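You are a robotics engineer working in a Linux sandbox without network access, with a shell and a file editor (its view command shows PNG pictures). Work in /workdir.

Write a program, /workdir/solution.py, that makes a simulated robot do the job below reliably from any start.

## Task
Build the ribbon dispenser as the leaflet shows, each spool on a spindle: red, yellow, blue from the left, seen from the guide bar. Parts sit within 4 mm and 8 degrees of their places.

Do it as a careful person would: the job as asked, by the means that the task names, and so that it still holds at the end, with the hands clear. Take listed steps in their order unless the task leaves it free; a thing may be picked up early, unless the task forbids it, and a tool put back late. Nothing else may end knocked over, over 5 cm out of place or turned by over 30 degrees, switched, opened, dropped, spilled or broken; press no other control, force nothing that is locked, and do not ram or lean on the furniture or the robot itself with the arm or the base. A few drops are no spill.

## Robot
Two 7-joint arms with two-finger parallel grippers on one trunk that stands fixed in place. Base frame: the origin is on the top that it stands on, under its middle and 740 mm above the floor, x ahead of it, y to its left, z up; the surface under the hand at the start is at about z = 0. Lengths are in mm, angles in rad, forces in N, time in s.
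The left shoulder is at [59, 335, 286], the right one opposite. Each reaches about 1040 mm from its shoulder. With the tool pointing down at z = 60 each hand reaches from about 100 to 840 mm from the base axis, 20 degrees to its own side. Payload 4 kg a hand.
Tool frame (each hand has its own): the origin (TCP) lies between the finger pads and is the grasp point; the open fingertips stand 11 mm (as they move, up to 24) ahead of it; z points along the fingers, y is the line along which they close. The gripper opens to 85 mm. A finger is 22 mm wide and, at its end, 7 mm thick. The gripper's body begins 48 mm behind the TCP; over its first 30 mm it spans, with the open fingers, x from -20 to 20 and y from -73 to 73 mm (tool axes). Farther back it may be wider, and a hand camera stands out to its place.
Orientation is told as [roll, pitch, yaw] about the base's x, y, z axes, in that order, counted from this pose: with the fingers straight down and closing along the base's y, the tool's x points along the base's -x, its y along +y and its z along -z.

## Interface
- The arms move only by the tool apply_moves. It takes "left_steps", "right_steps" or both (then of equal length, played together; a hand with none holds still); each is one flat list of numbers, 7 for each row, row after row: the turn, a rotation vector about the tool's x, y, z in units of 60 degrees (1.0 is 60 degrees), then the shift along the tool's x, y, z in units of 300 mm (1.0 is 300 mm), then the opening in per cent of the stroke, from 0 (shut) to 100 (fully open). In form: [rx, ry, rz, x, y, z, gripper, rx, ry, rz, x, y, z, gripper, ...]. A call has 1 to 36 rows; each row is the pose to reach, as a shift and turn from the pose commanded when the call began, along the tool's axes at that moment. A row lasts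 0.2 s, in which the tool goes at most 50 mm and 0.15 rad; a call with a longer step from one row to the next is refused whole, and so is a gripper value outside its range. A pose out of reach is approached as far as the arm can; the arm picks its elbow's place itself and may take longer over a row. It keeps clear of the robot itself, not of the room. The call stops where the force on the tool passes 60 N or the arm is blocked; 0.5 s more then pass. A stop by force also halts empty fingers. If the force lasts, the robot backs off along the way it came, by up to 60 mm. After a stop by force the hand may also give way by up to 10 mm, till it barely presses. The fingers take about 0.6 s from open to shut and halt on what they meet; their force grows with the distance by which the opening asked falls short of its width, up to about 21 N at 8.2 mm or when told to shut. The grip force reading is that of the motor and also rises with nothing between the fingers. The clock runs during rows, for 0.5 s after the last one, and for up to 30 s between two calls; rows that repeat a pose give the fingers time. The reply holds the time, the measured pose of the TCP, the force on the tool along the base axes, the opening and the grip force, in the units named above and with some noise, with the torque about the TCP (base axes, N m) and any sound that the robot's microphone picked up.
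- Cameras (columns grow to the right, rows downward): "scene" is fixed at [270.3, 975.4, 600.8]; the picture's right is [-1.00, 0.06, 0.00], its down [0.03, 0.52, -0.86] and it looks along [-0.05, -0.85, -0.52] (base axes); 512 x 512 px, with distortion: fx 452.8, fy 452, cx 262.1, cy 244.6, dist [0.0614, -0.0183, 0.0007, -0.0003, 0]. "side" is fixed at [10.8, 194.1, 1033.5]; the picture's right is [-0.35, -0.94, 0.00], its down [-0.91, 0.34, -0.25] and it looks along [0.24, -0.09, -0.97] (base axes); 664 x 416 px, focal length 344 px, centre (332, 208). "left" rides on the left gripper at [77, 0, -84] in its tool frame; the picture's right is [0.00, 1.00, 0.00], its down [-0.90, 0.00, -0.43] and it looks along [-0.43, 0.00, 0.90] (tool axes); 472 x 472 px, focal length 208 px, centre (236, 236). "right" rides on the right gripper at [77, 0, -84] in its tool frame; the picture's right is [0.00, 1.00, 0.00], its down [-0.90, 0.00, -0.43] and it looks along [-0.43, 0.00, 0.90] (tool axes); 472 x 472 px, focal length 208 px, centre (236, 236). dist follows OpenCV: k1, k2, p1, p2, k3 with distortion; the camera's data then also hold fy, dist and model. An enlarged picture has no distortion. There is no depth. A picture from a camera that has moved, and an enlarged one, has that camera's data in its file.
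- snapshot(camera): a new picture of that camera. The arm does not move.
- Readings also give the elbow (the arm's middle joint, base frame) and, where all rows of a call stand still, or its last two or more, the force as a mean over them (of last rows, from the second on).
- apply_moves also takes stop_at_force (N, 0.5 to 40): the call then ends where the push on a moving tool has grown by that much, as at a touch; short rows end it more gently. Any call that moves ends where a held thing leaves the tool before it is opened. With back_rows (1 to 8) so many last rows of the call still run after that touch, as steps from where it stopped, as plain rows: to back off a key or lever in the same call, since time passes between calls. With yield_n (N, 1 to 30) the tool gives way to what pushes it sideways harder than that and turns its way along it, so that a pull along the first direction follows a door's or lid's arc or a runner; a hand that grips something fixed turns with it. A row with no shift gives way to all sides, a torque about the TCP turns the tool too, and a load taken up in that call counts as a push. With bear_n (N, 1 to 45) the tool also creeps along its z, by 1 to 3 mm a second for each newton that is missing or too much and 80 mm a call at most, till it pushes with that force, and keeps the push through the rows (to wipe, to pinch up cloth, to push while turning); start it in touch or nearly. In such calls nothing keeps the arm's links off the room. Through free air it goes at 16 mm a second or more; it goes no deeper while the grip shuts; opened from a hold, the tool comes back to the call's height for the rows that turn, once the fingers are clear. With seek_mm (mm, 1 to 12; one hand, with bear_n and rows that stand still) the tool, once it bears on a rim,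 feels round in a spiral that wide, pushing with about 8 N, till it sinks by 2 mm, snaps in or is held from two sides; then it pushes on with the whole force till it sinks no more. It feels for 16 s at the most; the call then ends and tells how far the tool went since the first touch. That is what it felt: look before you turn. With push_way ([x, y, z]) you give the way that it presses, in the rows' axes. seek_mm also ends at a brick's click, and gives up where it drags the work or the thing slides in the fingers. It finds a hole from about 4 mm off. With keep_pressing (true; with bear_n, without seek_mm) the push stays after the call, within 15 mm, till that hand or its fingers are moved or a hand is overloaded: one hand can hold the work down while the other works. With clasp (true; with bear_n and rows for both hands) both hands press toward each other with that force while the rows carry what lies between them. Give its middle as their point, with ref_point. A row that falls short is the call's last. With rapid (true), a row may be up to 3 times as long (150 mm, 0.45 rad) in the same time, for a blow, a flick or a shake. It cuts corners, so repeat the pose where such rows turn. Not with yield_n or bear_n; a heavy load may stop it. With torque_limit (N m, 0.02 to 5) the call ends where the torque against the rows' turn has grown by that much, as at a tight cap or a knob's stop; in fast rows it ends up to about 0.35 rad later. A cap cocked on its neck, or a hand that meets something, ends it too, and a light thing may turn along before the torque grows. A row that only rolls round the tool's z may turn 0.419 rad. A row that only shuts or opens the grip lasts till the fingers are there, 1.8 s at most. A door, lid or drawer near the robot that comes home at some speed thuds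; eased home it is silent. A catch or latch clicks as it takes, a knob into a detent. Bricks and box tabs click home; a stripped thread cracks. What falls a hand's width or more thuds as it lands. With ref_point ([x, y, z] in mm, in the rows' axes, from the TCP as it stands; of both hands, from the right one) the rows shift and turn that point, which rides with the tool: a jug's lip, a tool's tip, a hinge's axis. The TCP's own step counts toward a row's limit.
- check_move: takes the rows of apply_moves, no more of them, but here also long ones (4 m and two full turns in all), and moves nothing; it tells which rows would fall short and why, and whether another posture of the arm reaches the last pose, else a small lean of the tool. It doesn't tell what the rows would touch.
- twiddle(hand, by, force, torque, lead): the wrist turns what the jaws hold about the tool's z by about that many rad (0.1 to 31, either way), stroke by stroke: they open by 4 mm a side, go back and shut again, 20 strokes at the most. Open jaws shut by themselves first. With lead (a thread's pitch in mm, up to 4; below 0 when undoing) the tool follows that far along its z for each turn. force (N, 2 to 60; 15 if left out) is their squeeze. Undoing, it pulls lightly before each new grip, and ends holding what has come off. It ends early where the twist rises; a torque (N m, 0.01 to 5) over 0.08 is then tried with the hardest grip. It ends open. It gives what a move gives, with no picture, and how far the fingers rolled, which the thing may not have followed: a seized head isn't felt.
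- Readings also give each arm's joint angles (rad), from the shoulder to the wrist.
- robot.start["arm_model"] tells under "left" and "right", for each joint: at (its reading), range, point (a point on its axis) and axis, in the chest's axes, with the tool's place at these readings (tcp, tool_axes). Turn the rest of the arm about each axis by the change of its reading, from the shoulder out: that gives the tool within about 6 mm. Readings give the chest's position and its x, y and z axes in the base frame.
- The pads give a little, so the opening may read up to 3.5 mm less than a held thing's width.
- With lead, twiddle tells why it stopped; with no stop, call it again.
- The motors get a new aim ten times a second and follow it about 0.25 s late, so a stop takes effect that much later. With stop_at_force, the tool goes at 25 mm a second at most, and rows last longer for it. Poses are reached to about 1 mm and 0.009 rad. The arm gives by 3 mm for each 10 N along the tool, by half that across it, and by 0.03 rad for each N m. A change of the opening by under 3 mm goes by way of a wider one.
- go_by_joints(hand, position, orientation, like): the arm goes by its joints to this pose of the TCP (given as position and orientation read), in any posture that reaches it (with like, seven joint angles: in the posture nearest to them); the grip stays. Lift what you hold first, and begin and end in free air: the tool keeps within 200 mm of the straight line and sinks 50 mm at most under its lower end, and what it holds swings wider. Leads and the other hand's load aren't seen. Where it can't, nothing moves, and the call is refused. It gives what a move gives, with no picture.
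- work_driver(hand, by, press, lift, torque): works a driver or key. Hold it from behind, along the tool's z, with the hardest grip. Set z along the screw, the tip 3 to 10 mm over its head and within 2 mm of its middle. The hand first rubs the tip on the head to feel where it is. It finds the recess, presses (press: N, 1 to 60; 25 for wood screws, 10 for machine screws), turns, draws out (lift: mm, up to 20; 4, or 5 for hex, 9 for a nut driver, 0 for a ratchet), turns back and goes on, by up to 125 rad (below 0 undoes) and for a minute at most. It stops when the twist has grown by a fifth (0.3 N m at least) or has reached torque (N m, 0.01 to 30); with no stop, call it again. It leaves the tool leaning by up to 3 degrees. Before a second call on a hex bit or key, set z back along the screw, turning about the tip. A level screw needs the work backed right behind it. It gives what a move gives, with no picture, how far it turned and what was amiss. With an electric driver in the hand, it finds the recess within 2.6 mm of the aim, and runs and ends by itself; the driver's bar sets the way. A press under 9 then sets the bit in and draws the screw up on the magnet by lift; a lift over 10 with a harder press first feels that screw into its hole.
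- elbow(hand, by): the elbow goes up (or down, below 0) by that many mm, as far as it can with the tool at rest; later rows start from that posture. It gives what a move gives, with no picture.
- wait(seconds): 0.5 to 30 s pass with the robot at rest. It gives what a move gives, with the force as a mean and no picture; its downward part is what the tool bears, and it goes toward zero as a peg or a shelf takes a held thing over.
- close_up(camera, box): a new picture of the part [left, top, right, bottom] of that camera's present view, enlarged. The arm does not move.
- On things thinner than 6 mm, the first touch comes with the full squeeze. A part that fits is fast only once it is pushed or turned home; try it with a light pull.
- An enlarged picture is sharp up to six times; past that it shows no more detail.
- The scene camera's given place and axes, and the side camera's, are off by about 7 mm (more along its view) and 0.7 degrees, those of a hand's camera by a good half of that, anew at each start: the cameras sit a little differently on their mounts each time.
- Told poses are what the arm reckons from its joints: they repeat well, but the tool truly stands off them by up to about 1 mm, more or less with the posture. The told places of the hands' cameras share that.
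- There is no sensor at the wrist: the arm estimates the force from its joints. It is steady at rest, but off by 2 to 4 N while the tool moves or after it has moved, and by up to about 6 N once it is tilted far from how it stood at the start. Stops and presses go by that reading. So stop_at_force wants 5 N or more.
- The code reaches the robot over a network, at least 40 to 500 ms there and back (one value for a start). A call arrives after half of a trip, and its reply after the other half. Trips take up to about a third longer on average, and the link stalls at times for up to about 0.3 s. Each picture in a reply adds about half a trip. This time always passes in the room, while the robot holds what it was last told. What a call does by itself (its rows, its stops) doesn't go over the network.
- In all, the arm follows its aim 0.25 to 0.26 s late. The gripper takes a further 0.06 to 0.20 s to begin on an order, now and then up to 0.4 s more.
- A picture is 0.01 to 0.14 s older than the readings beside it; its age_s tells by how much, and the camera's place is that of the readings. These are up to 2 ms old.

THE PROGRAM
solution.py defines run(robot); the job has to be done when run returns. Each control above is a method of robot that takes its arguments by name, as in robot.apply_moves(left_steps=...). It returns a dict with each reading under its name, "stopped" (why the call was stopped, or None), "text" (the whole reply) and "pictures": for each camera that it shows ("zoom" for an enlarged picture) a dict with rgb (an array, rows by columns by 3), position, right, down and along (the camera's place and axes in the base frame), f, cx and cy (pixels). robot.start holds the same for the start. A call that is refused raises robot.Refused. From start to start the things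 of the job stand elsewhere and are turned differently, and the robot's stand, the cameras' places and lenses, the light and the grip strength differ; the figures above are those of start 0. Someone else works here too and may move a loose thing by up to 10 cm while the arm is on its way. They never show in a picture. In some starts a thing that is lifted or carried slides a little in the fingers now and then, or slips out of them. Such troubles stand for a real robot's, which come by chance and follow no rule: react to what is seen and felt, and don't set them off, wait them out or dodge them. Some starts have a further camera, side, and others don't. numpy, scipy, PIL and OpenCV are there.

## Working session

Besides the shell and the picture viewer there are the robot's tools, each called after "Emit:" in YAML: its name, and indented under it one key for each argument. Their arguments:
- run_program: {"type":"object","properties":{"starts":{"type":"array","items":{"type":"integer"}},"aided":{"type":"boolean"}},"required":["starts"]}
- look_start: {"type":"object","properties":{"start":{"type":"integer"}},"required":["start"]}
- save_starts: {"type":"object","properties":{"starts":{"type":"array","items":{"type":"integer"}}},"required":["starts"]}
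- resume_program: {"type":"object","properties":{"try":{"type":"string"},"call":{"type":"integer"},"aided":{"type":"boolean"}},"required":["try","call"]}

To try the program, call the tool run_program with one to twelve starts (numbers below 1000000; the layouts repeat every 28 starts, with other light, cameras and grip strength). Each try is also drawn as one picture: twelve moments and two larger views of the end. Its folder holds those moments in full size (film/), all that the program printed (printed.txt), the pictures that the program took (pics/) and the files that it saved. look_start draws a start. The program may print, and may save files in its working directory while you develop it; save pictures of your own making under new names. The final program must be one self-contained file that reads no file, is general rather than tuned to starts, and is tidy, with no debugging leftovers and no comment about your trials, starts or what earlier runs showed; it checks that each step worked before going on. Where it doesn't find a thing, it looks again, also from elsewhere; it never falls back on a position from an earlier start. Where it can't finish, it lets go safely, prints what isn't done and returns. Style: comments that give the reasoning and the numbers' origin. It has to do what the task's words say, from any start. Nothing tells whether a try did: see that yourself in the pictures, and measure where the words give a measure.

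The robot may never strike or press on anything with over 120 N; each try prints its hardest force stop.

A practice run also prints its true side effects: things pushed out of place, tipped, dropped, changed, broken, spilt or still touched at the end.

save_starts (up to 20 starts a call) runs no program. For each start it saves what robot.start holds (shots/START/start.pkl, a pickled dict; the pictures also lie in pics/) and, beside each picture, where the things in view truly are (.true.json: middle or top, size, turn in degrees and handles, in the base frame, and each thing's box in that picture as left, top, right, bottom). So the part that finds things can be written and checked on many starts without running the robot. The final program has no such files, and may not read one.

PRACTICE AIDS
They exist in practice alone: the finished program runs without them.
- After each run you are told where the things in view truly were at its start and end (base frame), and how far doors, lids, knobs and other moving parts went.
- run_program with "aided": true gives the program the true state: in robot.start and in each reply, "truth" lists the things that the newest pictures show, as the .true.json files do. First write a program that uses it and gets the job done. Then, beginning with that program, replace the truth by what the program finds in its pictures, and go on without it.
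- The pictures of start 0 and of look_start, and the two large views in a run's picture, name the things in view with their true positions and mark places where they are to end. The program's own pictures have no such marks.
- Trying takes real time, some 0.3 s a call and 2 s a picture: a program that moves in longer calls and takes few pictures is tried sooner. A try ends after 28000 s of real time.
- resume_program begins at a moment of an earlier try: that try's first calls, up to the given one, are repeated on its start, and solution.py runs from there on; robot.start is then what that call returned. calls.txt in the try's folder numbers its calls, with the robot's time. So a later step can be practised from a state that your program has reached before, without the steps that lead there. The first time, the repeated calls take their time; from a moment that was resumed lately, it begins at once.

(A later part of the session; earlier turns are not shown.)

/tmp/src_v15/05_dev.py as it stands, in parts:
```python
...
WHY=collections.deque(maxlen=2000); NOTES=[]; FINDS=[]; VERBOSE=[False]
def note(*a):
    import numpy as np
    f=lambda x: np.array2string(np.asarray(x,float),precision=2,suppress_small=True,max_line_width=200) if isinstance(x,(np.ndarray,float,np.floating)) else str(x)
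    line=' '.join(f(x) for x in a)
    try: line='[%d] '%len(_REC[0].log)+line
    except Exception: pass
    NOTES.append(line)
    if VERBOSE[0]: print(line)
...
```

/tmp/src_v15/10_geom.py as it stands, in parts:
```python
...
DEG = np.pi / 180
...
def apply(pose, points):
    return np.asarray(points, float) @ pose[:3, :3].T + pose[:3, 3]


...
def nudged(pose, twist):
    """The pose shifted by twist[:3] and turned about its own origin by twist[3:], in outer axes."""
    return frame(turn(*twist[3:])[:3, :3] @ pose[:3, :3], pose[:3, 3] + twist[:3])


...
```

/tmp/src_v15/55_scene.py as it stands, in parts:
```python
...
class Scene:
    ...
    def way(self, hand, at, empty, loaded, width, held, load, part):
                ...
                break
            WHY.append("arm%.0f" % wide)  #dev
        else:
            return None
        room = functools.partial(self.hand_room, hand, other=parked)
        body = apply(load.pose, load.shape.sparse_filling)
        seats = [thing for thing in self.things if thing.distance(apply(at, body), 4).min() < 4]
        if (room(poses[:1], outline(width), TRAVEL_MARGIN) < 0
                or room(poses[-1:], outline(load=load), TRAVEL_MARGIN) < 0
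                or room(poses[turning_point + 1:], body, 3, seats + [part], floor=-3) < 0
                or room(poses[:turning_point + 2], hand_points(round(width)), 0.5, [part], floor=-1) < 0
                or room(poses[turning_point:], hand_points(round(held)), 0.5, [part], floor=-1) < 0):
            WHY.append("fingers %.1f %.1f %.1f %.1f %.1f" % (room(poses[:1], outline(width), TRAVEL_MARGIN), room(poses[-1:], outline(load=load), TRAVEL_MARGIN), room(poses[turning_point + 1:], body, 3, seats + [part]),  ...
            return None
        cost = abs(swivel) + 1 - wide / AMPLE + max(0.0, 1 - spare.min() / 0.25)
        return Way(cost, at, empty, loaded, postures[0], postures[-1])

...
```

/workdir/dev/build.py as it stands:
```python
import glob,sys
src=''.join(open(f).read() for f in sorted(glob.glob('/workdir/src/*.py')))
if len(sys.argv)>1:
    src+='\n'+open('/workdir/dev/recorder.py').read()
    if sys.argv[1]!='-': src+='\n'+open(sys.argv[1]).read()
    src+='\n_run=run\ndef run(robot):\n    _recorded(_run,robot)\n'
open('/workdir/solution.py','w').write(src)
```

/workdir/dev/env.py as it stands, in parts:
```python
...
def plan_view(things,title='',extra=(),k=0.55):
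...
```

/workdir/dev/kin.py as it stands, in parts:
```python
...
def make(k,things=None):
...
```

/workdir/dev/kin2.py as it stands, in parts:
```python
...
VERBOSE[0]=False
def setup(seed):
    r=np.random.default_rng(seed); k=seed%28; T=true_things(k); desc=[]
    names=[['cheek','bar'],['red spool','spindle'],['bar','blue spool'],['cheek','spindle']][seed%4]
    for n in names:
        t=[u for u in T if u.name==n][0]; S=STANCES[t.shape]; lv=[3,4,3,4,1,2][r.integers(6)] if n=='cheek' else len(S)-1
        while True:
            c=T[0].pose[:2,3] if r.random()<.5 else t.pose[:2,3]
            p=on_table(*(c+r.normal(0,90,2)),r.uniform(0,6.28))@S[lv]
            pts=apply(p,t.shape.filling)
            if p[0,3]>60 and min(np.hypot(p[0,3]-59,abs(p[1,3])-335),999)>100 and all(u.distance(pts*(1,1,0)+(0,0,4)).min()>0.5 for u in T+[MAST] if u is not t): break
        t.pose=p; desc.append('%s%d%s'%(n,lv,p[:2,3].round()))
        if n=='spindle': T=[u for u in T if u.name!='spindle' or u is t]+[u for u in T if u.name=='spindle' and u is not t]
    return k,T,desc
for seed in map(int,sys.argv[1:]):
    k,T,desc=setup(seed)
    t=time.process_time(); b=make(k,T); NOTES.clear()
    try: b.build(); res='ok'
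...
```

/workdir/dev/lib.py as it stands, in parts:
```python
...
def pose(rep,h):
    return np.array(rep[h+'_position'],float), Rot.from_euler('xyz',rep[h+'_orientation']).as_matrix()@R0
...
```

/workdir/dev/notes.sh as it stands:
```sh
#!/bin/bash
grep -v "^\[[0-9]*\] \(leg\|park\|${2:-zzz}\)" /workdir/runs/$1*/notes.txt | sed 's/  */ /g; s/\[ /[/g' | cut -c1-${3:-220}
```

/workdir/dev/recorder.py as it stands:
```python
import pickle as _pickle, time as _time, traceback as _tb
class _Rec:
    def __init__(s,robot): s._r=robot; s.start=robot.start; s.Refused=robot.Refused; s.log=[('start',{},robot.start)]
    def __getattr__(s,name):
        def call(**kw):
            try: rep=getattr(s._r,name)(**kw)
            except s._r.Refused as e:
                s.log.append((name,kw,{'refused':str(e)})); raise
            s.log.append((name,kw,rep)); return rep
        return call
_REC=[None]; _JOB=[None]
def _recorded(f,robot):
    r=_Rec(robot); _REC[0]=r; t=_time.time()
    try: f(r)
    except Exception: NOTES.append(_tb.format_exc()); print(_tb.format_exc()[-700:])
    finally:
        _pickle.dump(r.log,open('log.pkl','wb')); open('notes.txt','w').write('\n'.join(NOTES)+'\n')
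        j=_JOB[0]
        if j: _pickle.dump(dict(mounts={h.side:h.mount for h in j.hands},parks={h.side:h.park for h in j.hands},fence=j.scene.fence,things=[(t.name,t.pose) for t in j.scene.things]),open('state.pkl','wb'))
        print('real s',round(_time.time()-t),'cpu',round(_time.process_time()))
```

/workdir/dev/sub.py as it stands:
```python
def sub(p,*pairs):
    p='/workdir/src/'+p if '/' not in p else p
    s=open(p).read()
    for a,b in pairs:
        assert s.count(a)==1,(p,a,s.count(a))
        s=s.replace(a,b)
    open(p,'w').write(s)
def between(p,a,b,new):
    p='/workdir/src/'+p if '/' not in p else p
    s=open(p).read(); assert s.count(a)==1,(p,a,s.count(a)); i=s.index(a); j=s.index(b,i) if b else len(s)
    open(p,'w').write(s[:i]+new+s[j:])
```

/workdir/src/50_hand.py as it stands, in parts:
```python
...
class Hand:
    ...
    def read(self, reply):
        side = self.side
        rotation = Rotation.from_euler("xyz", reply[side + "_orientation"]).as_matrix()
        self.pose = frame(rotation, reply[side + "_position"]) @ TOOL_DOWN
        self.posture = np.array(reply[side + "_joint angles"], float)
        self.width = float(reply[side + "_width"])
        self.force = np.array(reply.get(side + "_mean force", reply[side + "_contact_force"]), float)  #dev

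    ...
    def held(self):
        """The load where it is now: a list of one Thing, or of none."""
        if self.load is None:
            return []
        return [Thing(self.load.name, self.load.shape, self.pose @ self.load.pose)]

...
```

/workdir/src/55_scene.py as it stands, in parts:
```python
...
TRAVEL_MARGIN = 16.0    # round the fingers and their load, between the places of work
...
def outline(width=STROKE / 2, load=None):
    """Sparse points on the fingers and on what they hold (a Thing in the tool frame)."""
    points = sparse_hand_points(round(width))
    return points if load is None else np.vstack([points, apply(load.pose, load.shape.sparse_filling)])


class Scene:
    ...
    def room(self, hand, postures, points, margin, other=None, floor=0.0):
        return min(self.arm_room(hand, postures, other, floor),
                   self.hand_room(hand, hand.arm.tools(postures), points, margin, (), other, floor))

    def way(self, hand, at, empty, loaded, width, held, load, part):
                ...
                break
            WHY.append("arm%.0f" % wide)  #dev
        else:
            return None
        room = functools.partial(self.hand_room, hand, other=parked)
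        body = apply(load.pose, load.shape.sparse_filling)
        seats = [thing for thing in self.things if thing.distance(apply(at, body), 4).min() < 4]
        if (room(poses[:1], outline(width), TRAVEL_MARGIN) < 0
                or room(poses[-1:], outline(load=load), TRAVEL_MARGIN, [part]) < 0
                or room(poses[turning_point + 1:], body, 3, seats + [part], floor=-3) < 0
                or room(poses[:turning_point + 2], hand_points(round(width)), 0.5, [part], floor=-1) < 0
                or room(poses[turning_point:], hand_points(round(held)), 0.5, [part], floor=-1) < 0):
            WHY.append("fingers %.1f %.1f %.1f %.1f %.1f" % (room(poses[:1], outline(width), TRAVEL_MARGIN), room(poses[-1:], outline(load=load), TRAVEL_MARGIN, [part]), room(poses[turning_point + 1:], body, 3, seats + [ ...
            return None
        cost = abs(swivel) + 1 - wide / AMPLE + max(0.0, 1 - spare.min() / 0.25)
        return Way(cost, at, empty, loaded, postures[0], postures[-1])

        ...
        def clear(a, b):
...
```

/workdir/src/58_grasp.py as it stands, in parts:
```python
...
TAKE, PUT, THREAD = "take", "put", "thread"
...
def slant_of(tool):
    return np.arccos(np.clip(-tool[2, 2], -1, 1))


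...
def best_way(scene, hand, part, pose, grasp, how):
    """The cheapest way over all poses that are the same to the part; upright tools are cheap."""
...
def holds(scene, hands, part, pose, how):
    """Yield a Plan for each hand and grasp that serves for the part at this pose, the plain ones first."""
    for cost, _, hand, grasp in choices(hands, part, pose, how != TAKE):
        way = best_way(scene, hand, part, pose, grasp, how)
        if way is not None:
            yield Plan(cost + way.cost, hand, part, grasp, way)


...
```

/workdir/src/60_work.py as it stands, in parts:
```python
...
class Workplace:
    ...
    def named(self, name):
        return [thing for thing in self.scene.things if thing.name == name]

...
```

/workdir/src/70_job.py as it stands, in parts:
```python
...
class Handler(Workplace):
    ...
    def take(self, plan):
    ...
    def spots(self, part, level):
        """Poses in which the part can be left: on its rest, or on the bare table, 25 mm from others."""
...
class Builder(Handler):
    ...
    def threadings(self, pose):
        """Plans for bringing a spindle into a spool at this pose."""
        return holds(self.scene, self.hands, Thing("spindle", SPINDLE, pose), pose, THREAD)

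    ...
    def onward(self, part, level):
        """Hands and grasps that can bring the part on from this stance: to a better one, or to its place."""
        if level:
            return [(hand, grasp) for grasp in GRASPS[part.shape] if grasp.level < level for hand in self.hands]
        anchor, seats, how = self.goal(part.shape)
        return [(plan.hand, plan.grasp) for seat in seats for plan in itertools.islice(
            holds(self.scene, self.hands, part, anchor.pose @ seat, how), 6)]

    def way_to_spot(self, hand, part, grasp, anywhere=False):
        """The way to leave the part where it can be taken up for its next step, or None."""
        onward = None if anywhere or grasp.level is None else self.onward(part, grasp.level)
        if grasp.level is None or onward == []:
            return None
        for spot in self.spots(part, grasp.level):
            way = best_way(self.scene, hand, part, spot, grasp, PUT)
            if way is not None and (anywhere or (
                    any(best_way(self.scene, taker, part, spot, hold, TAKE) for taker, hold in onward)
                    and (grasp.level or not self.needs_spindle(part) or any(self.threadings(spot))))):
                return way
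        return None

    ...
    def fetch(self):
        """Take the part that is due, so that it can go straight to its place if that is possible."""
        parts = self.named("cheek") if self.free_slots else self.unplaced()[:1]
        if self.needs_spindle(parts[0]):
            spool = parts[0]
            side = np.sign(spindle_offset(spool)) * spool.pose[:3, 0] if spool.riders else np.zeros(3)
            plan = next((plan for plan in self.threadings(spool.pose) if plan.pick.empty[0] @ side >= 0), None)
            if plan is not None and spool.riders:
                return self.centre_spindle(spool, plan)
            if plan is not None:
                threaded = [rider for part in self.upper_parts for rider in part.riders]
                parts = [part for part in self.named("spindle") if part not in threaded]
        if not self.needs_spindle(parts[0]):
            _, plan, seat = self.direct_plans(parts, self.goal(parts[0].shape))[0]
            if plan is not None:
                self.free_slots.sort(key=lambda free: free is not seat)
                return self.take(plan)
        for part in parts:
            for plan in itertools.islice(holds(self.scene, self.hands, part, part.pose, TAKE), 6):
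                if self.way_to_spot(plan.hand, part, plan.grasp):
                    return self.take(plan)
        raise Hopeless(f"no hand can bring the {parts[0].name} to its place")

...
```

```bash
cd /workdir; pkill -f kin2.py; cat > /tmp/e4.py <<'E'
exec(open('/workdir/dev/sub.py').read())
sub('55_scene.py',('or room(poses[-1:], outline(load=load), TRAVEL_MARGIN) < 0','or room(poses[-1:], outline(load=load), TRAVEL_MARGIN, [part]) < 0'),
('room(poses[-1:], outline(load=load), TRAVEL_MARGIN), room','room(poses[-1:], outline(load=load), TRAVEL_MARGIN, [part]), room'))
s=open('/workdir/dev/kin2.py').read()
s=s.replace("for seed in map(int,sys.argv[1:]):\n","def setup(seed):\n").replace("    t=time.process_time(); b=make(k,T)","    return k,T,desc\nfor seed in map(int,sys.argv[1:]):\n    k,T,desc=setup(seed)\n    t=time.process_time(); b=make(k,T)")
open('/workdir/dev/kin2.py','w').write(s)
E
python3 /tmp/e4.py
cat > /tmp/d1.py <<'E'
import sys; args=sys.argv[1:]; sys.argv=sys.argv[:1]
exec(open('/workdir/dev/kin2.py').read())
ims=[]
for a in args:
    seed,name=a.split(':'); k,T,desc=setup(int(seed)); b=make(k,T); ims.append(plan_view(T,seed))
    for part in b.named(name):
        if name=='spindle' and abs(part.pose[2,0])<.5: continue
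        WHY.clear(); t=time.process_time()
        pl=list(itertools.islice(holds(b.scene,b.hands,part,part.pose,TAKE),6))
        print(seed,part.pose[:3,3],'%.1fs'%(time.process_time()-t),[(p.hand.side,round(p.cost,1),p.grasp.plain,p.grasp.level) for p in pl],collections.Counter(w[:3] for w in WHY))
cv2.imwrite('/tmp/v.png',np.hstack(ims))
E
OMP_NUM_THREADS=1 timeout 500 python3 /tmp/d1.py 1:cheek 3:spindle 9:spindle
```

```text
1 [124.  48.   0.] 0.1s [('left', np.float64(0.3), True, 0), ('left', np.float64(0.4), True, 0), ('right', np.float64(0.3), True, 0), ('right', np.float64(0.4), True, 0), ('left', np.float64(0.5), True, 0), ('left', np.float64(0.9), True, 0)] Counter()
1 [ 96. -51.   0.] 9.8s [] Counter({'arm': 1348, 'ik': 498, 'fin': 154})
1 [248. -74.   0.] 0.1s [('left', np.float64(0.3), True, 0), ('left', np.float64(0.3), True, 0), ('right', np.float64(0.3), True, 0), ('right', np.float64(0.3), True, 0), ('left', np.float64(0.5), True, 0), ('left', np.float64(0.5), True, 0)] Counter()
1 [ 138. -119.    0.] 0.1s [('left', np.float64(0.3), True, 0), ('left', np.float64(0.3), True, 0), ('right', np.float64(1.5), True, 0), ('right', np.float64(1.5), True, 0), ('left', np.float64(0.5), True, 0), ('left', np.float64(0.5), True, 0)] Counter({'ik': 6})
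3 [344.16 -95.27  21.5 ] 0.8s [('left', np.float64(4.6), False, 0), ('left', np.float64(4.6), False, 0), ('right', np.float64(4.6), False, 0), ('right', np.float64(4.9), False, 0), ('left', np.float64(4.9), False, 0), ('left', np.float64(4.9), False, 0)] Counter({'ik': 125, 'arm': 38})
9 [458.01 316.36  21.5 ] 1.2s [('left', np.float64(4.6), False, 0), ('left', np.float64(4.8), False, 0), ('right', np.float64(4.6), False, 0), ('right', np.float64(4.6), False, 0), ('left', np.float64(5.4), False, 0), ('left', np.float64(5.2), False, 0)] Counter({'ik': 179, 'arm': 163, 'fin': 19})
```

View /tmp/v.png

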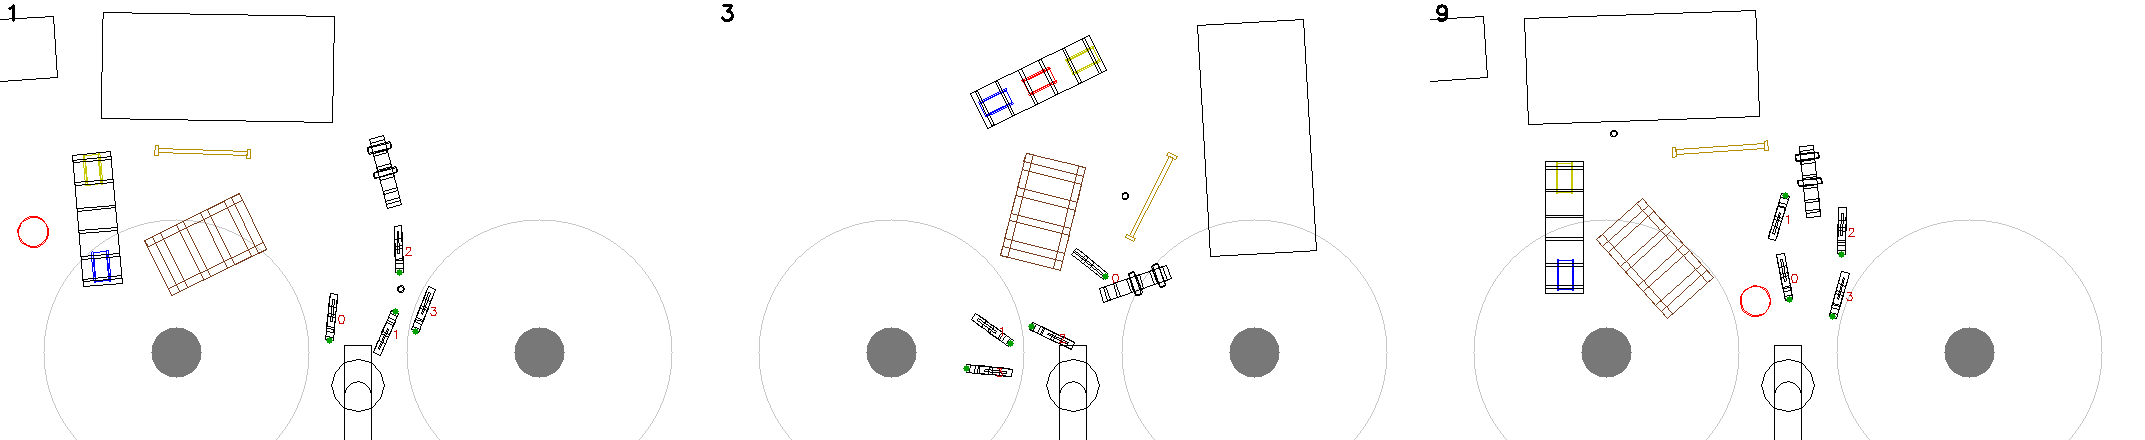

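```bash
cd /workdir; cat > /tmp/d2.py <<'E'
import sys; args=sys.argv[1:]; sys.argv=sys.argv[:1]
exec(open('/workdir/dev/kin2.py').read())
for seed in (3,9):
    k,T,desc=setup(int(seed)); b=make(k,T)
    sp=b.named('blue spool')[0]
    print([(p.hand.side,round(p.cost,1),p.grasp.cost,round(slant_of(p.pick.at)/DEG)) for p in b.threadings(sp.pose)])
    part=[p for p in b.named('spindle') if abs(p.pose[2,0])>.5][0]
    pl=next(holds(b.scene,b.hands,part,part.pose,TAKE))
    for spot in itertools.islice(b.spots(part,0),4):
        WHY.clear(); t=time.process_time(); w=best_way(b.scene,pl.hand,part,spot,pl.grasp,PUT); print(spot[:3,3],w is not None,time.process_time()-t,list(WHY)[-2:])
E
OMP_NUM_THREADS=1 timeout 500 python3 /tmp/d2.py
```

```text
[('left', np.float64(0.3), 0.0, 0), ('left', np.float64(0.3), 0.0, 0), ('right', np.float64(0.3), 0.0, 0), ('right', np.float64(0.7), 0.0, 0), ('left', np.float64(0.8), 0.5, 0), ('left', np.float64(0.8), 0.5, 0), ('right', np.float64(0.8), 0.5, 0), ('right', np.float64(1.2), 0.5, 0), ('left', np.float64(1.3), 1.0, 0), ('left', np.float64(1.3), 1.0, 0), ('right', np.float64(1.3), 1.0, 0), ('right', np.float64(1.7), 1.0, 0)]
[170.35 -70.45  20.  ] False 0.5958471000000001 ['fingers 20.0 20.0 2.9 -5.3 -5.0', 'fingers 20.0 20.0 3.2 -7.5 -7.1']
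[ 185. -113.   20.] False 0.7213893789999999 ['ik', 'arm-7']
[ 199.65 -155.55   20.  ] False 0.42528076000000015 ['ik', 'fingers 20.0 20.0 17.0 -5.3 -5.0']
[330. -70.   6.] True 0.16100994000000002 ['ik', 'arm-38']
[('left', np.float64(1.0), 0.0, 20), ('left', np.float64(1.0), 0.0, 20), ('right', np.float64(0.9), 0.0, 0), ('right', np.float64(2.1), 0.0, 0), ('left', np.float64(1.5), 0.5, 20), ('left', np.float64(1.5), 0.5, 20), ('right', np.float64(1.4), 0.5, 0), ('right', np.float64(2.6), 0.5, 0), ('left', np.float64(2.0), 1.0, 20), ('left', np.float64(2.0), 1.0, 20), ('right', np.float64(1.9), 1.0, 0)]
[326.25 -44.7   20.  ] False 0.2754630200000001 ['ik', 'fingers 20.0 20.0 17.0 -6.7 -6.1']
[371. -40.  20.] False 0.35060911999999966 ['ik', 'fingers 20.0 20.0 20.0 -5.3 -5.0']
[415.75 -35.3   20.  ] False 0.3635167800000003 ['ik', 'fingers 20.0 20.0 20.0 -5.3 -5.0']
[330.  70.   6.] False 0.07581498999999958 ['ik', 'ik']
```

```bash
cd /workdir; cat > /tmp/e5.py <<'E'
exec(open('/workdir/dev/sub.py').read())
sub('70_job.py',('anchor.pose @ seat, how), 6)]','anchor.pose @ seat, how), 12)]'),
('for spot in self.spots(part, grasp.level):','for spot in itertools.islice(self.spots(part, grasp.level), 150):'),
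('''        for part in parts:
            for plan in itertools.islice(holds(self.scene, self.hands, part, part.pose, TAKE), 6):
                if self.way_to_spot(plan.hand, part, plan.grasp):
                    return self.take(plan)
''','''        for anywhere, part in itertools.product((False, True), parts):
            for plan in itertools.islice(holds(self.scene, self.hands, part, part.pose, TAKE), 4):
                if self.way_to_spot(plan.hand, part, plan.grasp, anywhere):
                    return self.take(plan)
'''))
E
python3 /tmp/e5.py
export OMP_NUM_THREADS=1; (timeout 500 python3 dev/kin2.py 0 2 3 4 5 6 7 > /tmp/a.txt 2>&1 &) ; timeout 500 python3 dev/kin2.py 8 9 10 12 13 14 15 > /tmp/b.txt 2>&1; sleep 20; cat /tmp/a.txt /tmp/b.txt | sed 's/  */ /g; s/\[ /[/g; s/\. / /g; s/\.\]/]/g; s/ [a-z]*[LR][0-9]*([0-2]\.[0-9])//g' | cut -c1-300
```

```text
0 ok 22s ['cheek2[275 270]', 'bar2[393 172]'] cheR36(3.1) barL36(9.0) DOWN[330 0 87] barR45(5.3) DOWN[260 0 10] []
2 ok 89s ['bar2[380 -153]', 'blue spool1[261 11]'] bluL36(4.3) DOWN[330 0 28] barR36(8.9) DOWN[330 0 87] barL45(5.1) DOWN[260 0 10] []
3 ok 32s ['cheek1[198 -59]', 'spindle1[344 -95]'] cheR0(8.0) DOWN[297 -70 42] spiL36(4.3) DOWN[330 -70 6] []
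4 ok 50s ['cheek1[251 139]', 'bar2[362 18]'] cheL36(4.2) barL36(9.4) DOWN[330 -70 87] barL36(5.0) DOWN[260 -70 10] []
5 ok 41s ['red spool1[313 300]', 'spindle1[328 264]'] redR0(7.4) DOWN[400 -0 15] redR36(4.3) DOWN[430 323 38] spiL36(4.3) DOWN[330 -70 6] []
8 ok 21s ['cheek1[189 60]', 'bar2[255 -138]'] cheR0(8.0) DOWN[437 -70 42] cheL36(3.6) barL36(9.3) DOWN[260 -70 87] barR45(6.0) DOWN[260 -70 10] []
9 ok 39s ['red spool1[153 59]', 'spindle1[458 316]'] redR36(4.3) DOWN[260 0 28] spiL36(4.3) DOWN[260 0 6] []
10 ok 45s ['bar2[293 61]', 'blue spool1[150 527]'] bluL36(4.9) DOWN[137 451 38] barL36(9.0) DOWN[330 70 87] barL36(5.0) DOWN[330 -140 10] []
12 ok 36s ['cheek4[267 -54]', 'bar2[124 8]'] cheL36(8.3) DOWN[356 -26 42] DOWN[330 0 0] bluR30(3.2) barR36(9.5) DOWN[330 0 87] barL45(5.3) DOWN[330 0 10] []
13 ok 15s ['red spool1[70 474]', 'spindle1[298 308]'] redL36(4.8) DOWN[345 387 38] spiL36(4.3) DOWN[260 0 6] []
14 ok 48s ['bar2[405 321]', 'blue spool1[339 440]'] bluL36(4.5) DOWN[177 442 38] barL36(8.5) DOWN[260 -0 87] barL45(6.0) DOWN[260 0 10] []
15 ok 14s ['cheek2[89 156]', 'spindle1[351 364]'] cheR0(13.0) DOWN[330 37 42] cheL36(4.5) spiL36(4.3) DOWN[330 0 6] []
```

```bash
cd /workdir; cat > dev/chaos.py <<'E'
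# practice only: open the fingers at random moments to get fallen parts
import time as _t, pickle as _p
_rng=np.random.default_rng(int(_t.time()*1000)%2**31); _SNAP=[]; _DROPS=[0]
P_DROP,MOST_DROPS=0.45,6
_follow,_swing,_take,_verify=Hand.follow,Hand.swing,Handler.take,Workplace.verify
Hand.doom=None
def _chaos(hand):
    if hand.load is None or hand.doom is None: return None
    hand.doom-=1
    if hand.doom>=0: return None
    hand.doom=None; _DROPS[0]+=1
    a=hand.aim; held=hand.held()[0]; low=apply(held.pose,held.shape.corners)[:,2].min()
    tw=np.r_[_rng.normal(0,8,2),15,_rng.uniform(-0.2,0.2,3)]*(low>100 and np.hypot(*a[:2,3])>200)
    note('CHAOS',held.name,held.middle,tw)
    _follow(hand,[nudged(a,tw*k/3) for k in (1,2,3)])
    _follow(hand,[nudged(a,tw*k/3) for k in (3,2,1,0,0)],hand.width+10)
    return _follow(hand,[a]*3,0)
def _f(hand,poses,opening=None,**o): return _chaos(hand) or _follow(hand,poses,opening,**o)
def _s(hand,posture): return _chaos(hand) or _swing(hand,posture)
def _tk(self,plan):
    plan.hand.doom=int(_rng.integers(1,5)) if _rng.random()<P_DROP and _DROPS[0]<MOST_DROPS else None
    return _take(self,plan)
def _v(self,thing,pose):
    before=[(t.name,t.pose,t.shape.pieces if t.name=='base' else None) for t in self.scene.things]
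    r=_verify(self,thing,pose)
    _SNAP.append(dict(index=len(_REC[0].log),things=before,name=thing.name,pose=pose,ok=r,after=thing.pose)); _p.dump(_SNAP,open('snaps.pkl','wb'))
    return r
Hand.follow,Hand.swing,Handler.take,Workplace.verify=_f,_s,_tk,_v
E
python3 dev/build.py dev/chaos.py; python3 -c "import solution"; cp -r src /tmp/src_v16; cat /tmp/a.txt | cut -c1-100; pkill -f kin2.py
```

```text
0 ok 22s ['cheek2[275. 270.]', 'bar2[393. 172.]'] cheL0(0.3) cheL6(0.4) cheR6(1.0) cheR36(3.1) spiL0
2 ok 89s ['bar2[ 380. -153.]', 'blue spool1[261.  11.]'] cheR0(0.3) cheR6(0.6) cheR20(1.4) cheR20(1.
3 ok 32s ['cheek1[198. -59.]', 'spindle1[344. -95.]'] cheR0(0.3) cheR0(0.7) cheR20(1.4) cheR0(8.0) D
4 ok 50s ['cheek1[251. 139.]', 'bar2[362.  18.]'] cheR0(0.3) cheR0(0.1) cheL0(1.1) cheL36(4.2) spiL0
5 ok 41s ['red spool1[313. 300.]', 'spindle1[328. 264.]'] cheR0(0.3) cheR0(0.0) cheR6(1.5) cheR20(1.
```

Emit:
run_program:
  starts: [0,7,13]
  aided: true

```text
start 0: the program ran to its end; ended at 924 s after 469 calls; force stops 0; side effects: none; picture: runs/016_start0/film.png
truly, at the start (base frame, mm): dispenser base middle [359.0, 312.0, 11.0], turned -42.0 degrees; dispenser cheek middle [216.0, 195.0, 37.0], turned -146.0 degrees; dispenser cheek middle [123.0, 62.0, 37.0], turned 58.0 degrees; dispenser cheek middle [87.0, 186.0, 37.0], turned -104.0 degrees; dispenser cheek middle [84.0, -106.0, 37.0], turned -103.0 degrees; spool spindle middle [235.0, -71.0, 20.0], turned 135.0 degrees; red ribbon spool middle [525.0, 353.0, 38.0], turned 132.0 degrees; spool spindle middle [266.0, -102.0, 20.0], turned -44.0 degrees; yellow ribbon spool middle [584.0, 288.0, 38.0], turned 132.0 degrees; spool spindle middle [299.0, -134.0, 20.0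], turned 136.0 degrees; blue ribbon spool middle [465.0, 417.0, 38.0], turned 132.0 degrees; guide bar middle [356.0, 78.0, 10.0], turned 74.0 degrees; leaflet middle [556.0, 25.0, 133.0], turned -131.0 degrees; spindle rest middle [267.0, -102.0, 10.0], turned -135.0 degrees; spool rest middle [523.0, 354.0, 8.0], turned -138.0 degrees
truly, at the end (base frame, mm): dispenser base middle [359.0, 312.0, 11.0], turned -42.0 degrees; dispenser cheek middle [412.0, 263.0, 47.0], turned 138.0 degrees; dispenser cheek middle [284.0, 332.0, 29.0], turned -12.0 degrees; dispenser cheek middle [260.0, 0.0, 37.0], turned -135.0 degrees; dispenser cheek middle [377.0, 295.0, 47.0], turned 138.0 degrees; spool spindle middle [235.0, -71.0, 20.0], turned 135.0 degrees; red ribbon spool middle [525.0, 353.0, 38.0], turned 132.0 degrees; spool spindle middle [266.0, -102.0, 20.0], turned -44.0 degrees; yellow ribbon spool middle [584.0, 288.0, 38.0], turned 132.0 degrees; spool spindle middle [299.0, -134.0, 20.0], turned 136.0 degrees; blue ribbon spool middle [479.0, 434.0, 38.0], turned -82.0 degrees; guide bar middle [356.0, 78.0, 10.0], turned 74.0 degrees; spindle rest middle [267.0, -102.0, 10.0], turned -135.0 degrees; leaflet middle [556.0, 25.0, 133.0], turned -131.0 degrees; bow carton middle [269.0, -382.0, 55.0], turned -143.0 degrees
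s asked; the commanded pose now lies on the row's line, as far along as the tool got.
Trouble: the left arm on its way: refused: it found no way there; nothing moved.
Trouble: the left arm on its way: refused: it found no way there; nothing moved.
Trouble: the left arm on its way: refused: it found no way there; nothing moved.
Trouble: the left arm on its way: refused: it found no way there; nothing moved.
Trouble: the left arm on its way: refused: it found no way there; nothing moved.
Trouble: the left arm on its way: refused: it found no way there; nothing moved.
Trouble: the left arm on its way: refused: it found no way there; nothing moved.
Trouble: the left arm on its way: refused: it found no way there; nothing moved.
Trouble: the left arm on its way: refused: it found no way there; nothing moved.
Trouble: the left arm on its way: refused: it found no way there; nothing moved.
Trouble: the left arm on its way: refused: it found no way there; nothing moved.
Trouble: the left arm on its way: refused: it found no way there; nothing moved.
Trouble: the left arm on its way: refused: it found no way there; nothing moved.
Trouble: the left arm on its way: refused: it found no way there; nothing moved.
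Trouble: the left arm on its way: refused: it found no way there; nothing moved.
Trouble: the left arm on its way: refused: it found no way there; nothing moved.
Trouble: the left arm on its way: refused: it found no way there; nothing moved.
Trouble: the left arm on its way: refused: it found no way there; nothing moved.
Trouble: the left arm on its way: refused: it found no way there; nothing moved.
Trouble: the left arm on its way: refused: it found no way there; nothing moved.
Trouble: the left arm on its way: refused: it found no way there; nothing moved.
Trouble: the left arm on its way: refused: it found no way there; nothing moved.
Trouble: the left arm on its way: refused: it found no way there; nothing moved.
Trouble: the left arm on its way: refused: it found no way there; nothing moved.
Trouble: the left arm on its way: refused: it found no way there; nothing moved.
Trouble: the left arm on its way: refused: it found no way there; nothing moved.
Trouble: the left arm on its way: refused: it found no way there; nothing moved.
Trouble: the left arm on its way: refused: it found no way there; nothing moved.
Not finished, as too much went wrong; not in place: 2 of the cheeks, the red spool, the yellow spool, the blue spool, the bar.
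real s 777 cpu 116

start 7: the program ran to its end; ended at 407 s after 174 calls; force stops 0; side effects: none; picture: runs/016_start7/film.png
truly, at the start (base frame, mm): dispenser base middle [254.0, -6.0, 11.0], turned 56.0 degrees; dispenser cheek middle [128.0, -212.0, 37.0], turned -100.0 degrees; dispenser cheek middle [141.0, -160.0, 37.0], turned 69.0 degrees; dispenser cheek middle [215.0, -289.0, 37.0], turned -110.0 degrees; dispenser cheek middle [367.0, -414.0, 37.0], turned -117.0 degrees; spool spindle middle [337.0, -250.0, 20.0], turned 160.0 degrees; red ribbon spool middle [239.0, 228.0, 38.0], turned -157.0 degrees; spool spindle middle [378.0, -265.0, 20.0], turned -19.0 degrees; yellow ribbon spool middle [320.0, 262.0, 38.0], turned -157.0 degrees; spool spindle middle [422.0, -281.0, 20.0], turned 161.0 degrees; blue ribbon spool middle [158.0, 194.0, 38.0], turned -157.0 degrees; guide bar middle [417.0, -121.0, 10.0], turned -104.0 degrees; leaflet middle [626.0, -14.0, 133.0], turned -93.0 degrees; spindle rest middle [379.0, -265.0, 10.0], turned -110.0 degrees; bow carton middle [660.0, -480.0, 55.0], turned -98.0 degrees; spool rest middle [237.0, 227.0, 8.0], turned -67.0 degrees
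truly, at the end (base frame, mm): dispenser base middle [254.0, -6.0, 11.0], turned 56.0 degrees; dispenser cheek middle [213.0, -66.0, 47.0], turned -124.0 degrees; dispenser cheek middle [251.0, -13.0, 53.0], turned -120.0 degrees; dispenser cheek middle [268.0, 15.0, 47.0], turned -124.0 degrees; dispenser cheek middle [294.0, 53.0, 47.0], turned -124.0 degrees; spool spindle middle [337.0, -250.0, 20.0], turned 160.0 degrees; red ribbon spool middle [239.0, 228.0, 38.0], turned -157.0 degrees; spool spindle middle [378.0, -265.0, 20.0], turned -19.0 degrees; yellow ribbon spool middle [320.0, 262.0, 38.0], turned -157.0 degrees; spool spindle middle [422.0, -281.0, 20.0], turned 161.0 degrees; blue ribbon spool middle [158.0, 194.0, 38.0], turned -157.0 degrees; guide bar middle [417.0, -121.0, 10.0], turned -104.0 degrees; spindle rest middle [379.0, -265.0, 10.0], turned -110.0 degrees; spool rest middle [237.0, 227.0, 8.0], turned -67.0 degrees; leaflet middle [626.0, -14.0, 133.0], turned -93.0 degrees
Trouble: coming down: the cheek has left the fingers.
Not finished, as no hand can bring the cheek to its place; not in place: 1 of the cheeks, the red spool, the yellow spool, the blue spool, the bar.
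real s 346 cpu 83

start 13: the program ran to its end; ended at 1675 s after 752 calls; force stops 0; side effects: none; picture: runs/016_start13/film.png
truly, at the start (base frame, mm): dispenser base middle [263.0, 144.0, 11.0], turned 92.0 degrees; dispenser cheek middle [297.0, -14.0, 37.0], turned -80.0 degrees; dispenser cheek middle [245.0, -87.0, 37.0], turned 100.0 degrees; dispenser cheek middle [148.0, -156.0, 37.0], turned -106.0 degrees; dispenser cheek middle [375.0, -149.0, 37.0], turned -71.0 degrees; spool spindle middle [445.0, -85.0, 20.0], turned -148.0 degrees; red ribbon spool middle [347.0, 388.0, 38.0], turned -159.0 degrees; spool spindle middle [482.0, -62.0, 20.0], turned 33.0 degrees; yellow ribbon spool middle [429.0, 420.0, 38.0], turned -159.0 degrees; spool spindle middle [521.0, -37.0, 20.0], turned -147.0 degrees; blue ribbon spool middle [265.0, 356.0, 38.0], turned -159.0 degrees; guide bar middle [402.0, 97.0, 10.0], turned 72.0 degrees; spindle rest middle [483.0, -62.0, 10.0], turned -58.0 degrees; spool rest middle [345.0, 387.0, 8.0], turned -69.0 degrees; leaflet middle [604.0, 218.0, 133.0], turned -92.0 degrees; ribbon carton middle [660.0, 600.0, 40.0], turned -87.0 degrees
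truly, at the end (base frame, mm): dispenser base middle [263.0, 144.0, 11.0], turned 92.0 degrees; dispenser cheek middle [261.0, 216.0, 47.0], turned -88.0 degrees; dispenser cheek middle [264.0, 120.0, 47.0], turned -88.0 degrees; dispenser cheek middle [263.0, 168.0, 47.0], turned -88.0 degrees; dispenser cheek middle [266.0, 72.0, 47.0], turned -88.0 degrees; red ribbon spool middle [273.0, 192.0, 67.0], turned 2.0 degrees; spool spindle middle [428.0, -31.0, 6.0], turned 16.0 degrees; yellow ribbon spool middle [192.0, 0.0, 27.0], turned 133.0 degrees; spool spindle middle [186.0, -5.0, 27.0], turned 133.0 degrees; blue ribbon spool middle [264.0, 356.0, 38.0], turned -159.0 degrees; guide bar middle [402.0, 97.0, 10.0], turned 72.0 degrees; spool rest middle [346.0, 387.0, 8.0], turned -69.0 degrees; ribbon carton middle [660.0, 600.0, 40.0], turned -87.0 degrees; leaflet middle [604.0, 218.0, 133.0], turned -92.0 degrees
Trouble: the right arm on its way: the cheek has left the fingers.
Trouble: the cheek has slid in the fingers.
Trouble: the red spool has slid in the fingers.
Trouble: the spindle has slid in the fingers.
Trouble: the left arm on its way: the spindle has left the fingers.
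Trouble: the yellow spool is not where it should be.
Trouble: the spindle has shifted in the yellow spool.
Trouble: the left arm on its way: the yellow spool has left the fingers.
Trouble: the spindle has shifted in the yellow spool.
Trouble: the left arm on its way: the yellow spool has left the fingers.
Trouble: the spindle has shifted in the yellow spool.
Trouble: lining up: the yellow spool has left the fingers.
Trouble: the spindle is not where it should be.
Not finished, as the spindle is nowhere to be seen; not in place: the yellow spool, the blue spool, the bar.
real s 1330 cpu 289
```

```bash
cd /workdir; bash dev/notes.sh 016_start0 'measure\|load\|width\|find\|review\|calib' 230 | uniq -c | grep -v "take cheek left 2\|refused" | head -60; grep -n "refused" runs/016_start0/notes.txt | head -3; echo; bash dev/notes.sh 016_start7 'measure\|load\|width\|find\|review\|calib' 260 | tail -8
```

```text
      1 [34] leaflet [555.07 24.13 3.03 -131.19] [(1.14, 0.95, 899), (0.77, 0.94, 901), (0.77, 0.93, 900)]
      1 [34] front 3.97
      1 [34] front 4.26
      1 [34] take cheek left 0.3 0.04 0.
      1 [45] CHAOS cheek [83.65 -106.64 163.13] [0. -0. 0. 0. -0. -0.]
      1 [48] TROUBLE the left arm on its way: the cheek has left the fingers
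      1 [56] locate cheek [((1.28, 0.92, 325), [74.0, -103.0, 0.0]), ((1.21, 0.75, 213), [111.0, -114.0, 42.0]), ((1.18, 0.67, 205), [43.0, -92.0, 42.0]), ((1.21, 0.62, 312), [69.0, -102.0, -0.0])]
      1 [65] verify cheek 0.93 1521 [73.82 -103.09 0.7 ] [0.24 0.19 0.53 1.37 -0.31 -1.87]
      1 [65] take cheek left 0. 0.05 0.
      1 [83] lower None [-0.22 0.2 0.16] [-0.9 1.2 3.3]
      1 [88] seated cheek 0.91 266 [-0.2 -0.05 0.09 -1.61 -2.05 -3.05]
      1 [88] take cheek left 0.42 5.96 0.
      1 [101] CHAOS cheek [341.71 327.1 161.75] [7.53 -3.24 15. -0.14 0.14 0.14]
      1 [104] TROUBLE coming down: the cheek has left the fingers
      1 [113] locate cheek [((1.06, 0.55, 115), [324.0, 312.0, 7.0]), ((0.97, 0.63, 116), [280.0, 283.0, 7.0]), ((0.99, 0.55, 83), [265.0, 347.0, 7.0]), ((1.04, 0.45, 297), [305.0, 362.0, 10.0])]
      1 [122] verify cheek 0.3 575 [323.11 313.66 7.22] [-0.83 1.35 0.23 0.22 0.5 25.31]
      1 [122] anyhow [(np.float64(0.93), 1147), (np.float64(0.92), 1147), (np.float64(0.92), 1147), (np.float64(0.92), 1147), (np.float64(0.93), 1147), (np.float64(0.92), 1148), (np.float64(0.24), 989), (np.float64(0.2), 1343)]
      1 [122] verify free 0.93 1147 [327.1 321.6 28.92] [-1. 0. 0.01]
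      1 [122] take cheek right 0.72 6.02 0.
      1 [141] lower stopped in row 5 (right hand): the force on the tool changed by as much as was asked; the commanded pose now lies on the row's line, as far along as the tool got [-0.25 -0.58 10.48] [-0.1 -1.4 0.8]
      1 [143] seek stopped in row 2 (right hand): it sank and bears again, or is held from two sides; the commanded pose is now the measured one [-0.14 3.64 4.28] [-2.2 -2.97 5.13]
      1 [143] TROUBLE the cheek does not go into its place
      1 [149] TROUBLE the cheek has slid in the fingers
      1 [151] set down cheek True [260. 0. 0.] 1.79
      1 [160] take cheek left 0.31 0.08 0.
      1 [176] TROUBLE coming down: stopped in row 6 (left hand): the force on the tool changed by as much as was asked; the commanded pose now lies on the row's line, as far along as the tool got
      1 [182] TROUBLE coming down: stopped in row 6 (left hand): the force on the tool changed by as much as was asked; the commanded pose now lies on the row's line, as far along as the tool got
      1 [188] TROUBLE coming down: stopped in row 6 (left hand): the force on the tool changed by as much as was asked; the commanded pose now lies on the row's line, as far along as the tool got
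      1 [194] TROUBLE coming down: stopped in row 6 (left hand): the force on the tool changed by as much as was asked; the commanded pose now lies on the row's line, as far along as the tool got
      1 [200] TROUBLE coming down: stopped in row 7 (left hand): the force on the tool changed by as much as was asked; the commanded pose now lies on the row's line, as far along as the tool got
      1 [206] TROUBLE coming down: stopped in row 6 (left hand): the force on the tool changed by as much as was asked; the commanded pose now lies on the row's line, as far along as the tool got
      1 [212] TROUBLE coming down: stopped in row 6 (left hand): the force on the tool changed by as much as was asked; the commanded pose now lies on the row's line, as far along as the tool got
      1 [218] TROUBLE coming down: stopped in row 6 (left hand): the force on the tool changed by as much as was asked; the commanded pose now lies on the row's line, as far along as the tool got
      1 [224] TROUBLE coming down: stopped in row 6 (left hand): the force on the tool changed by as much as was asked; the commanded pose now lies on the row's line, as far along as the tool got
      1 [230] TROUBLE coming down: stopped in row 6 (left hand): the force on the tool changed by as much as was asked; the commanded pose now lies on the row's line, as far along as the tool got
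      1 [236] TROUBLE coming down: stopped in row 6 (left hand): the force on the tool changed by as much as was asked; the commanded pose now lies on the row's line, as far along as the tool got
      1 [242] TROUBLE coming down: stopped in row 6 (left hand): the force on the tool changed by as much as was asked; the commanded pose now lies on the row's line, as far along as the tool got
      1 [248] TROUBLE coming down: stopped in row 6 (left hand): the force on the tool changed by as much as was asked; the commanded pose now lies on the row's line, as far along as the tool got
      1 [255] TROUBLE coming down: stopped in row 6 (left hand): the force on the tool changed by as much as was asked; the commanded pose now lies on the row's line, as far along as the tool got
      1 [261] TROUBLE coming down: stopped in row 6 (left hand): the force on the tool changed by as much as was asked; the commanded pose now lies on the row's line, as far along as the tool got
      1 [272] lower None [0.13 -0.16 0.12] [-2. -0.5 3.5]
      1 [277] seated cheek 0.92 233 [0.02 0.24 0.05 0.28 1.08 -0.15]
      1 [277] take cheek right 1.34 11.97 0.
      1 [289] CHAOS cheek [341.25 327.54 162.49] [-1.73 11.13 15. -0.09 -0.06 0.13]
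      1 [292] TROUBLE coming down: the cheek has left the fingers
      1 [301] locate cheek [((0.98, 0.94, 237), [390.0, 372.0, 42.0]), ((0.98, 0.83, 219), [390.0, 372.0, 42.0]), ((0.95, 0.73, 248), [451.0, 409.0, 42.0]), ((0.93, 0.66, 272), [451.0, 410.0, 42.0])]
      1 [310] verify cheek 0.92 1029 [390.07 371.85 42.75] [-0.01 -0. 0.62 -0.25 -0.21 3.09]
      1 [310] locate blue spool [((0.67, 0.73, 771), [482.0, 436.0, 28.0]), ((0.67, 0.72, 768), [482.0, 436.0, 28.0]), ((0.67, 0.7, 763), [483.0, 437.0, 28.0]), ((0.67, 0.68, 804), [483.0, 436.0, 28.0])]
      1 [319] verify blue spool 0.44 1860 [479.23 434.88 29.23] [-2.4 -1.39 0.91 -0.17 0.26 20.05]
      1 [319] anyhow [(np.float64(0.88), 2053), (np.float64(0.89), 2050), (np.float64(0.88), 2047), (np.float64(0.88), 2140), (np.float64(0.88), 2041), (np.float64(0.88), 2063), (np.float64(0.88), 2053), (np.float64(0.88), 2064)]
      1 [319] verify free 0.89 2050 [479.15 433.52 38.26] [-0. -0.46 0.89]
      1 [319] take cheek left 8.73 36.15 0.
      1 [329] set down cheek True [233.84 26.16 42. ] 54.17
      1 [330] CHAOS cheek [291.35 331.3 203.02] [-7.49 4.97 15. -0.1 -0.02 0.1 ]
      1 [333] TROUBLE the left arm on its way: the cheek has left the fingers
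      1 [341] locate cheek [((1.09, 0.62, 106), [319.0, 329.0, 7.0]), ((1.05, 0.53, 131), [278.0, 295.0, 7.0]), ((1.03, 0.5, 90), [277.0, 308.0, 7.0]), ((1.03, 0.45, 175), [308.0, 333.0, 7.0])]
      1 [350] verify cheek 0.35 489 [319.13 327.19 7.1 ] [0.34 -2.26 0.07 -0.08 0.12 -29.14]
      1 [350] anyhow [(np.float64(0.95), 1201), (np.float64(0.95), 1201), (np.float64(0.95), 1201), (np.float64(0.95), 1202), (np.float64(0.95), 1202), (np.float64(0.95), 1200), (np.float64(0.95), 1200), (np.float64(0.95), 1201)]
      1 [350] verify free 0.95 1201 [322.4 327.72 29.12] [-1. 0. 0.]
      1 [350] take cheek left 1.25 35.95 0.
341:[433] leg left [-0.86  0.66 -1.79  2.32  0.99  1.3  -2.29] 1.68 refused: it found no way there; nothing moved
342:[433] TROUBLE the left arm on its way: refused: it found no way there; nothing moved
343:[434] leg left [-0.86  0.66 -1.79  2.32  0.99  1.3  -2.29] 1.68 refused: it found no way there; nothing moved

[143] verify free 0.92 1638 [237.5 -29.5 22.91] [0.57 -0.07 0.82]
[152] verify cheek 0.16 1414 [240.61 -24.77 124.73] [-0.15 2.11 -0.08 1.3 0.24 -17.63]
[152] anyhow [(np.float64(0.92), 837), (np.float64(0.92), 837), (np.float64(0.71), 772), (np.float64(0.56), 818), (np.float64(0.44), 535), (np.float64(0.43), 608), (np.float64(0.49), 741), (np.float64(0.4), 562)]
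[152] verify free 0.92 837 [237.17 -29.63 23. ] [0.57 -0.07 0.82]
[152] take cheek left 1.21 5.94 0.8
[170] lower None [0.12 -0.33 -0.28] [-0.5 -1.4 0.8]
[175] seated cheek 0.95 207 [0.25 -0.03 -0. 3.23 -2.65 1.29]
[175] END no hand can bring the cheek to its place
```

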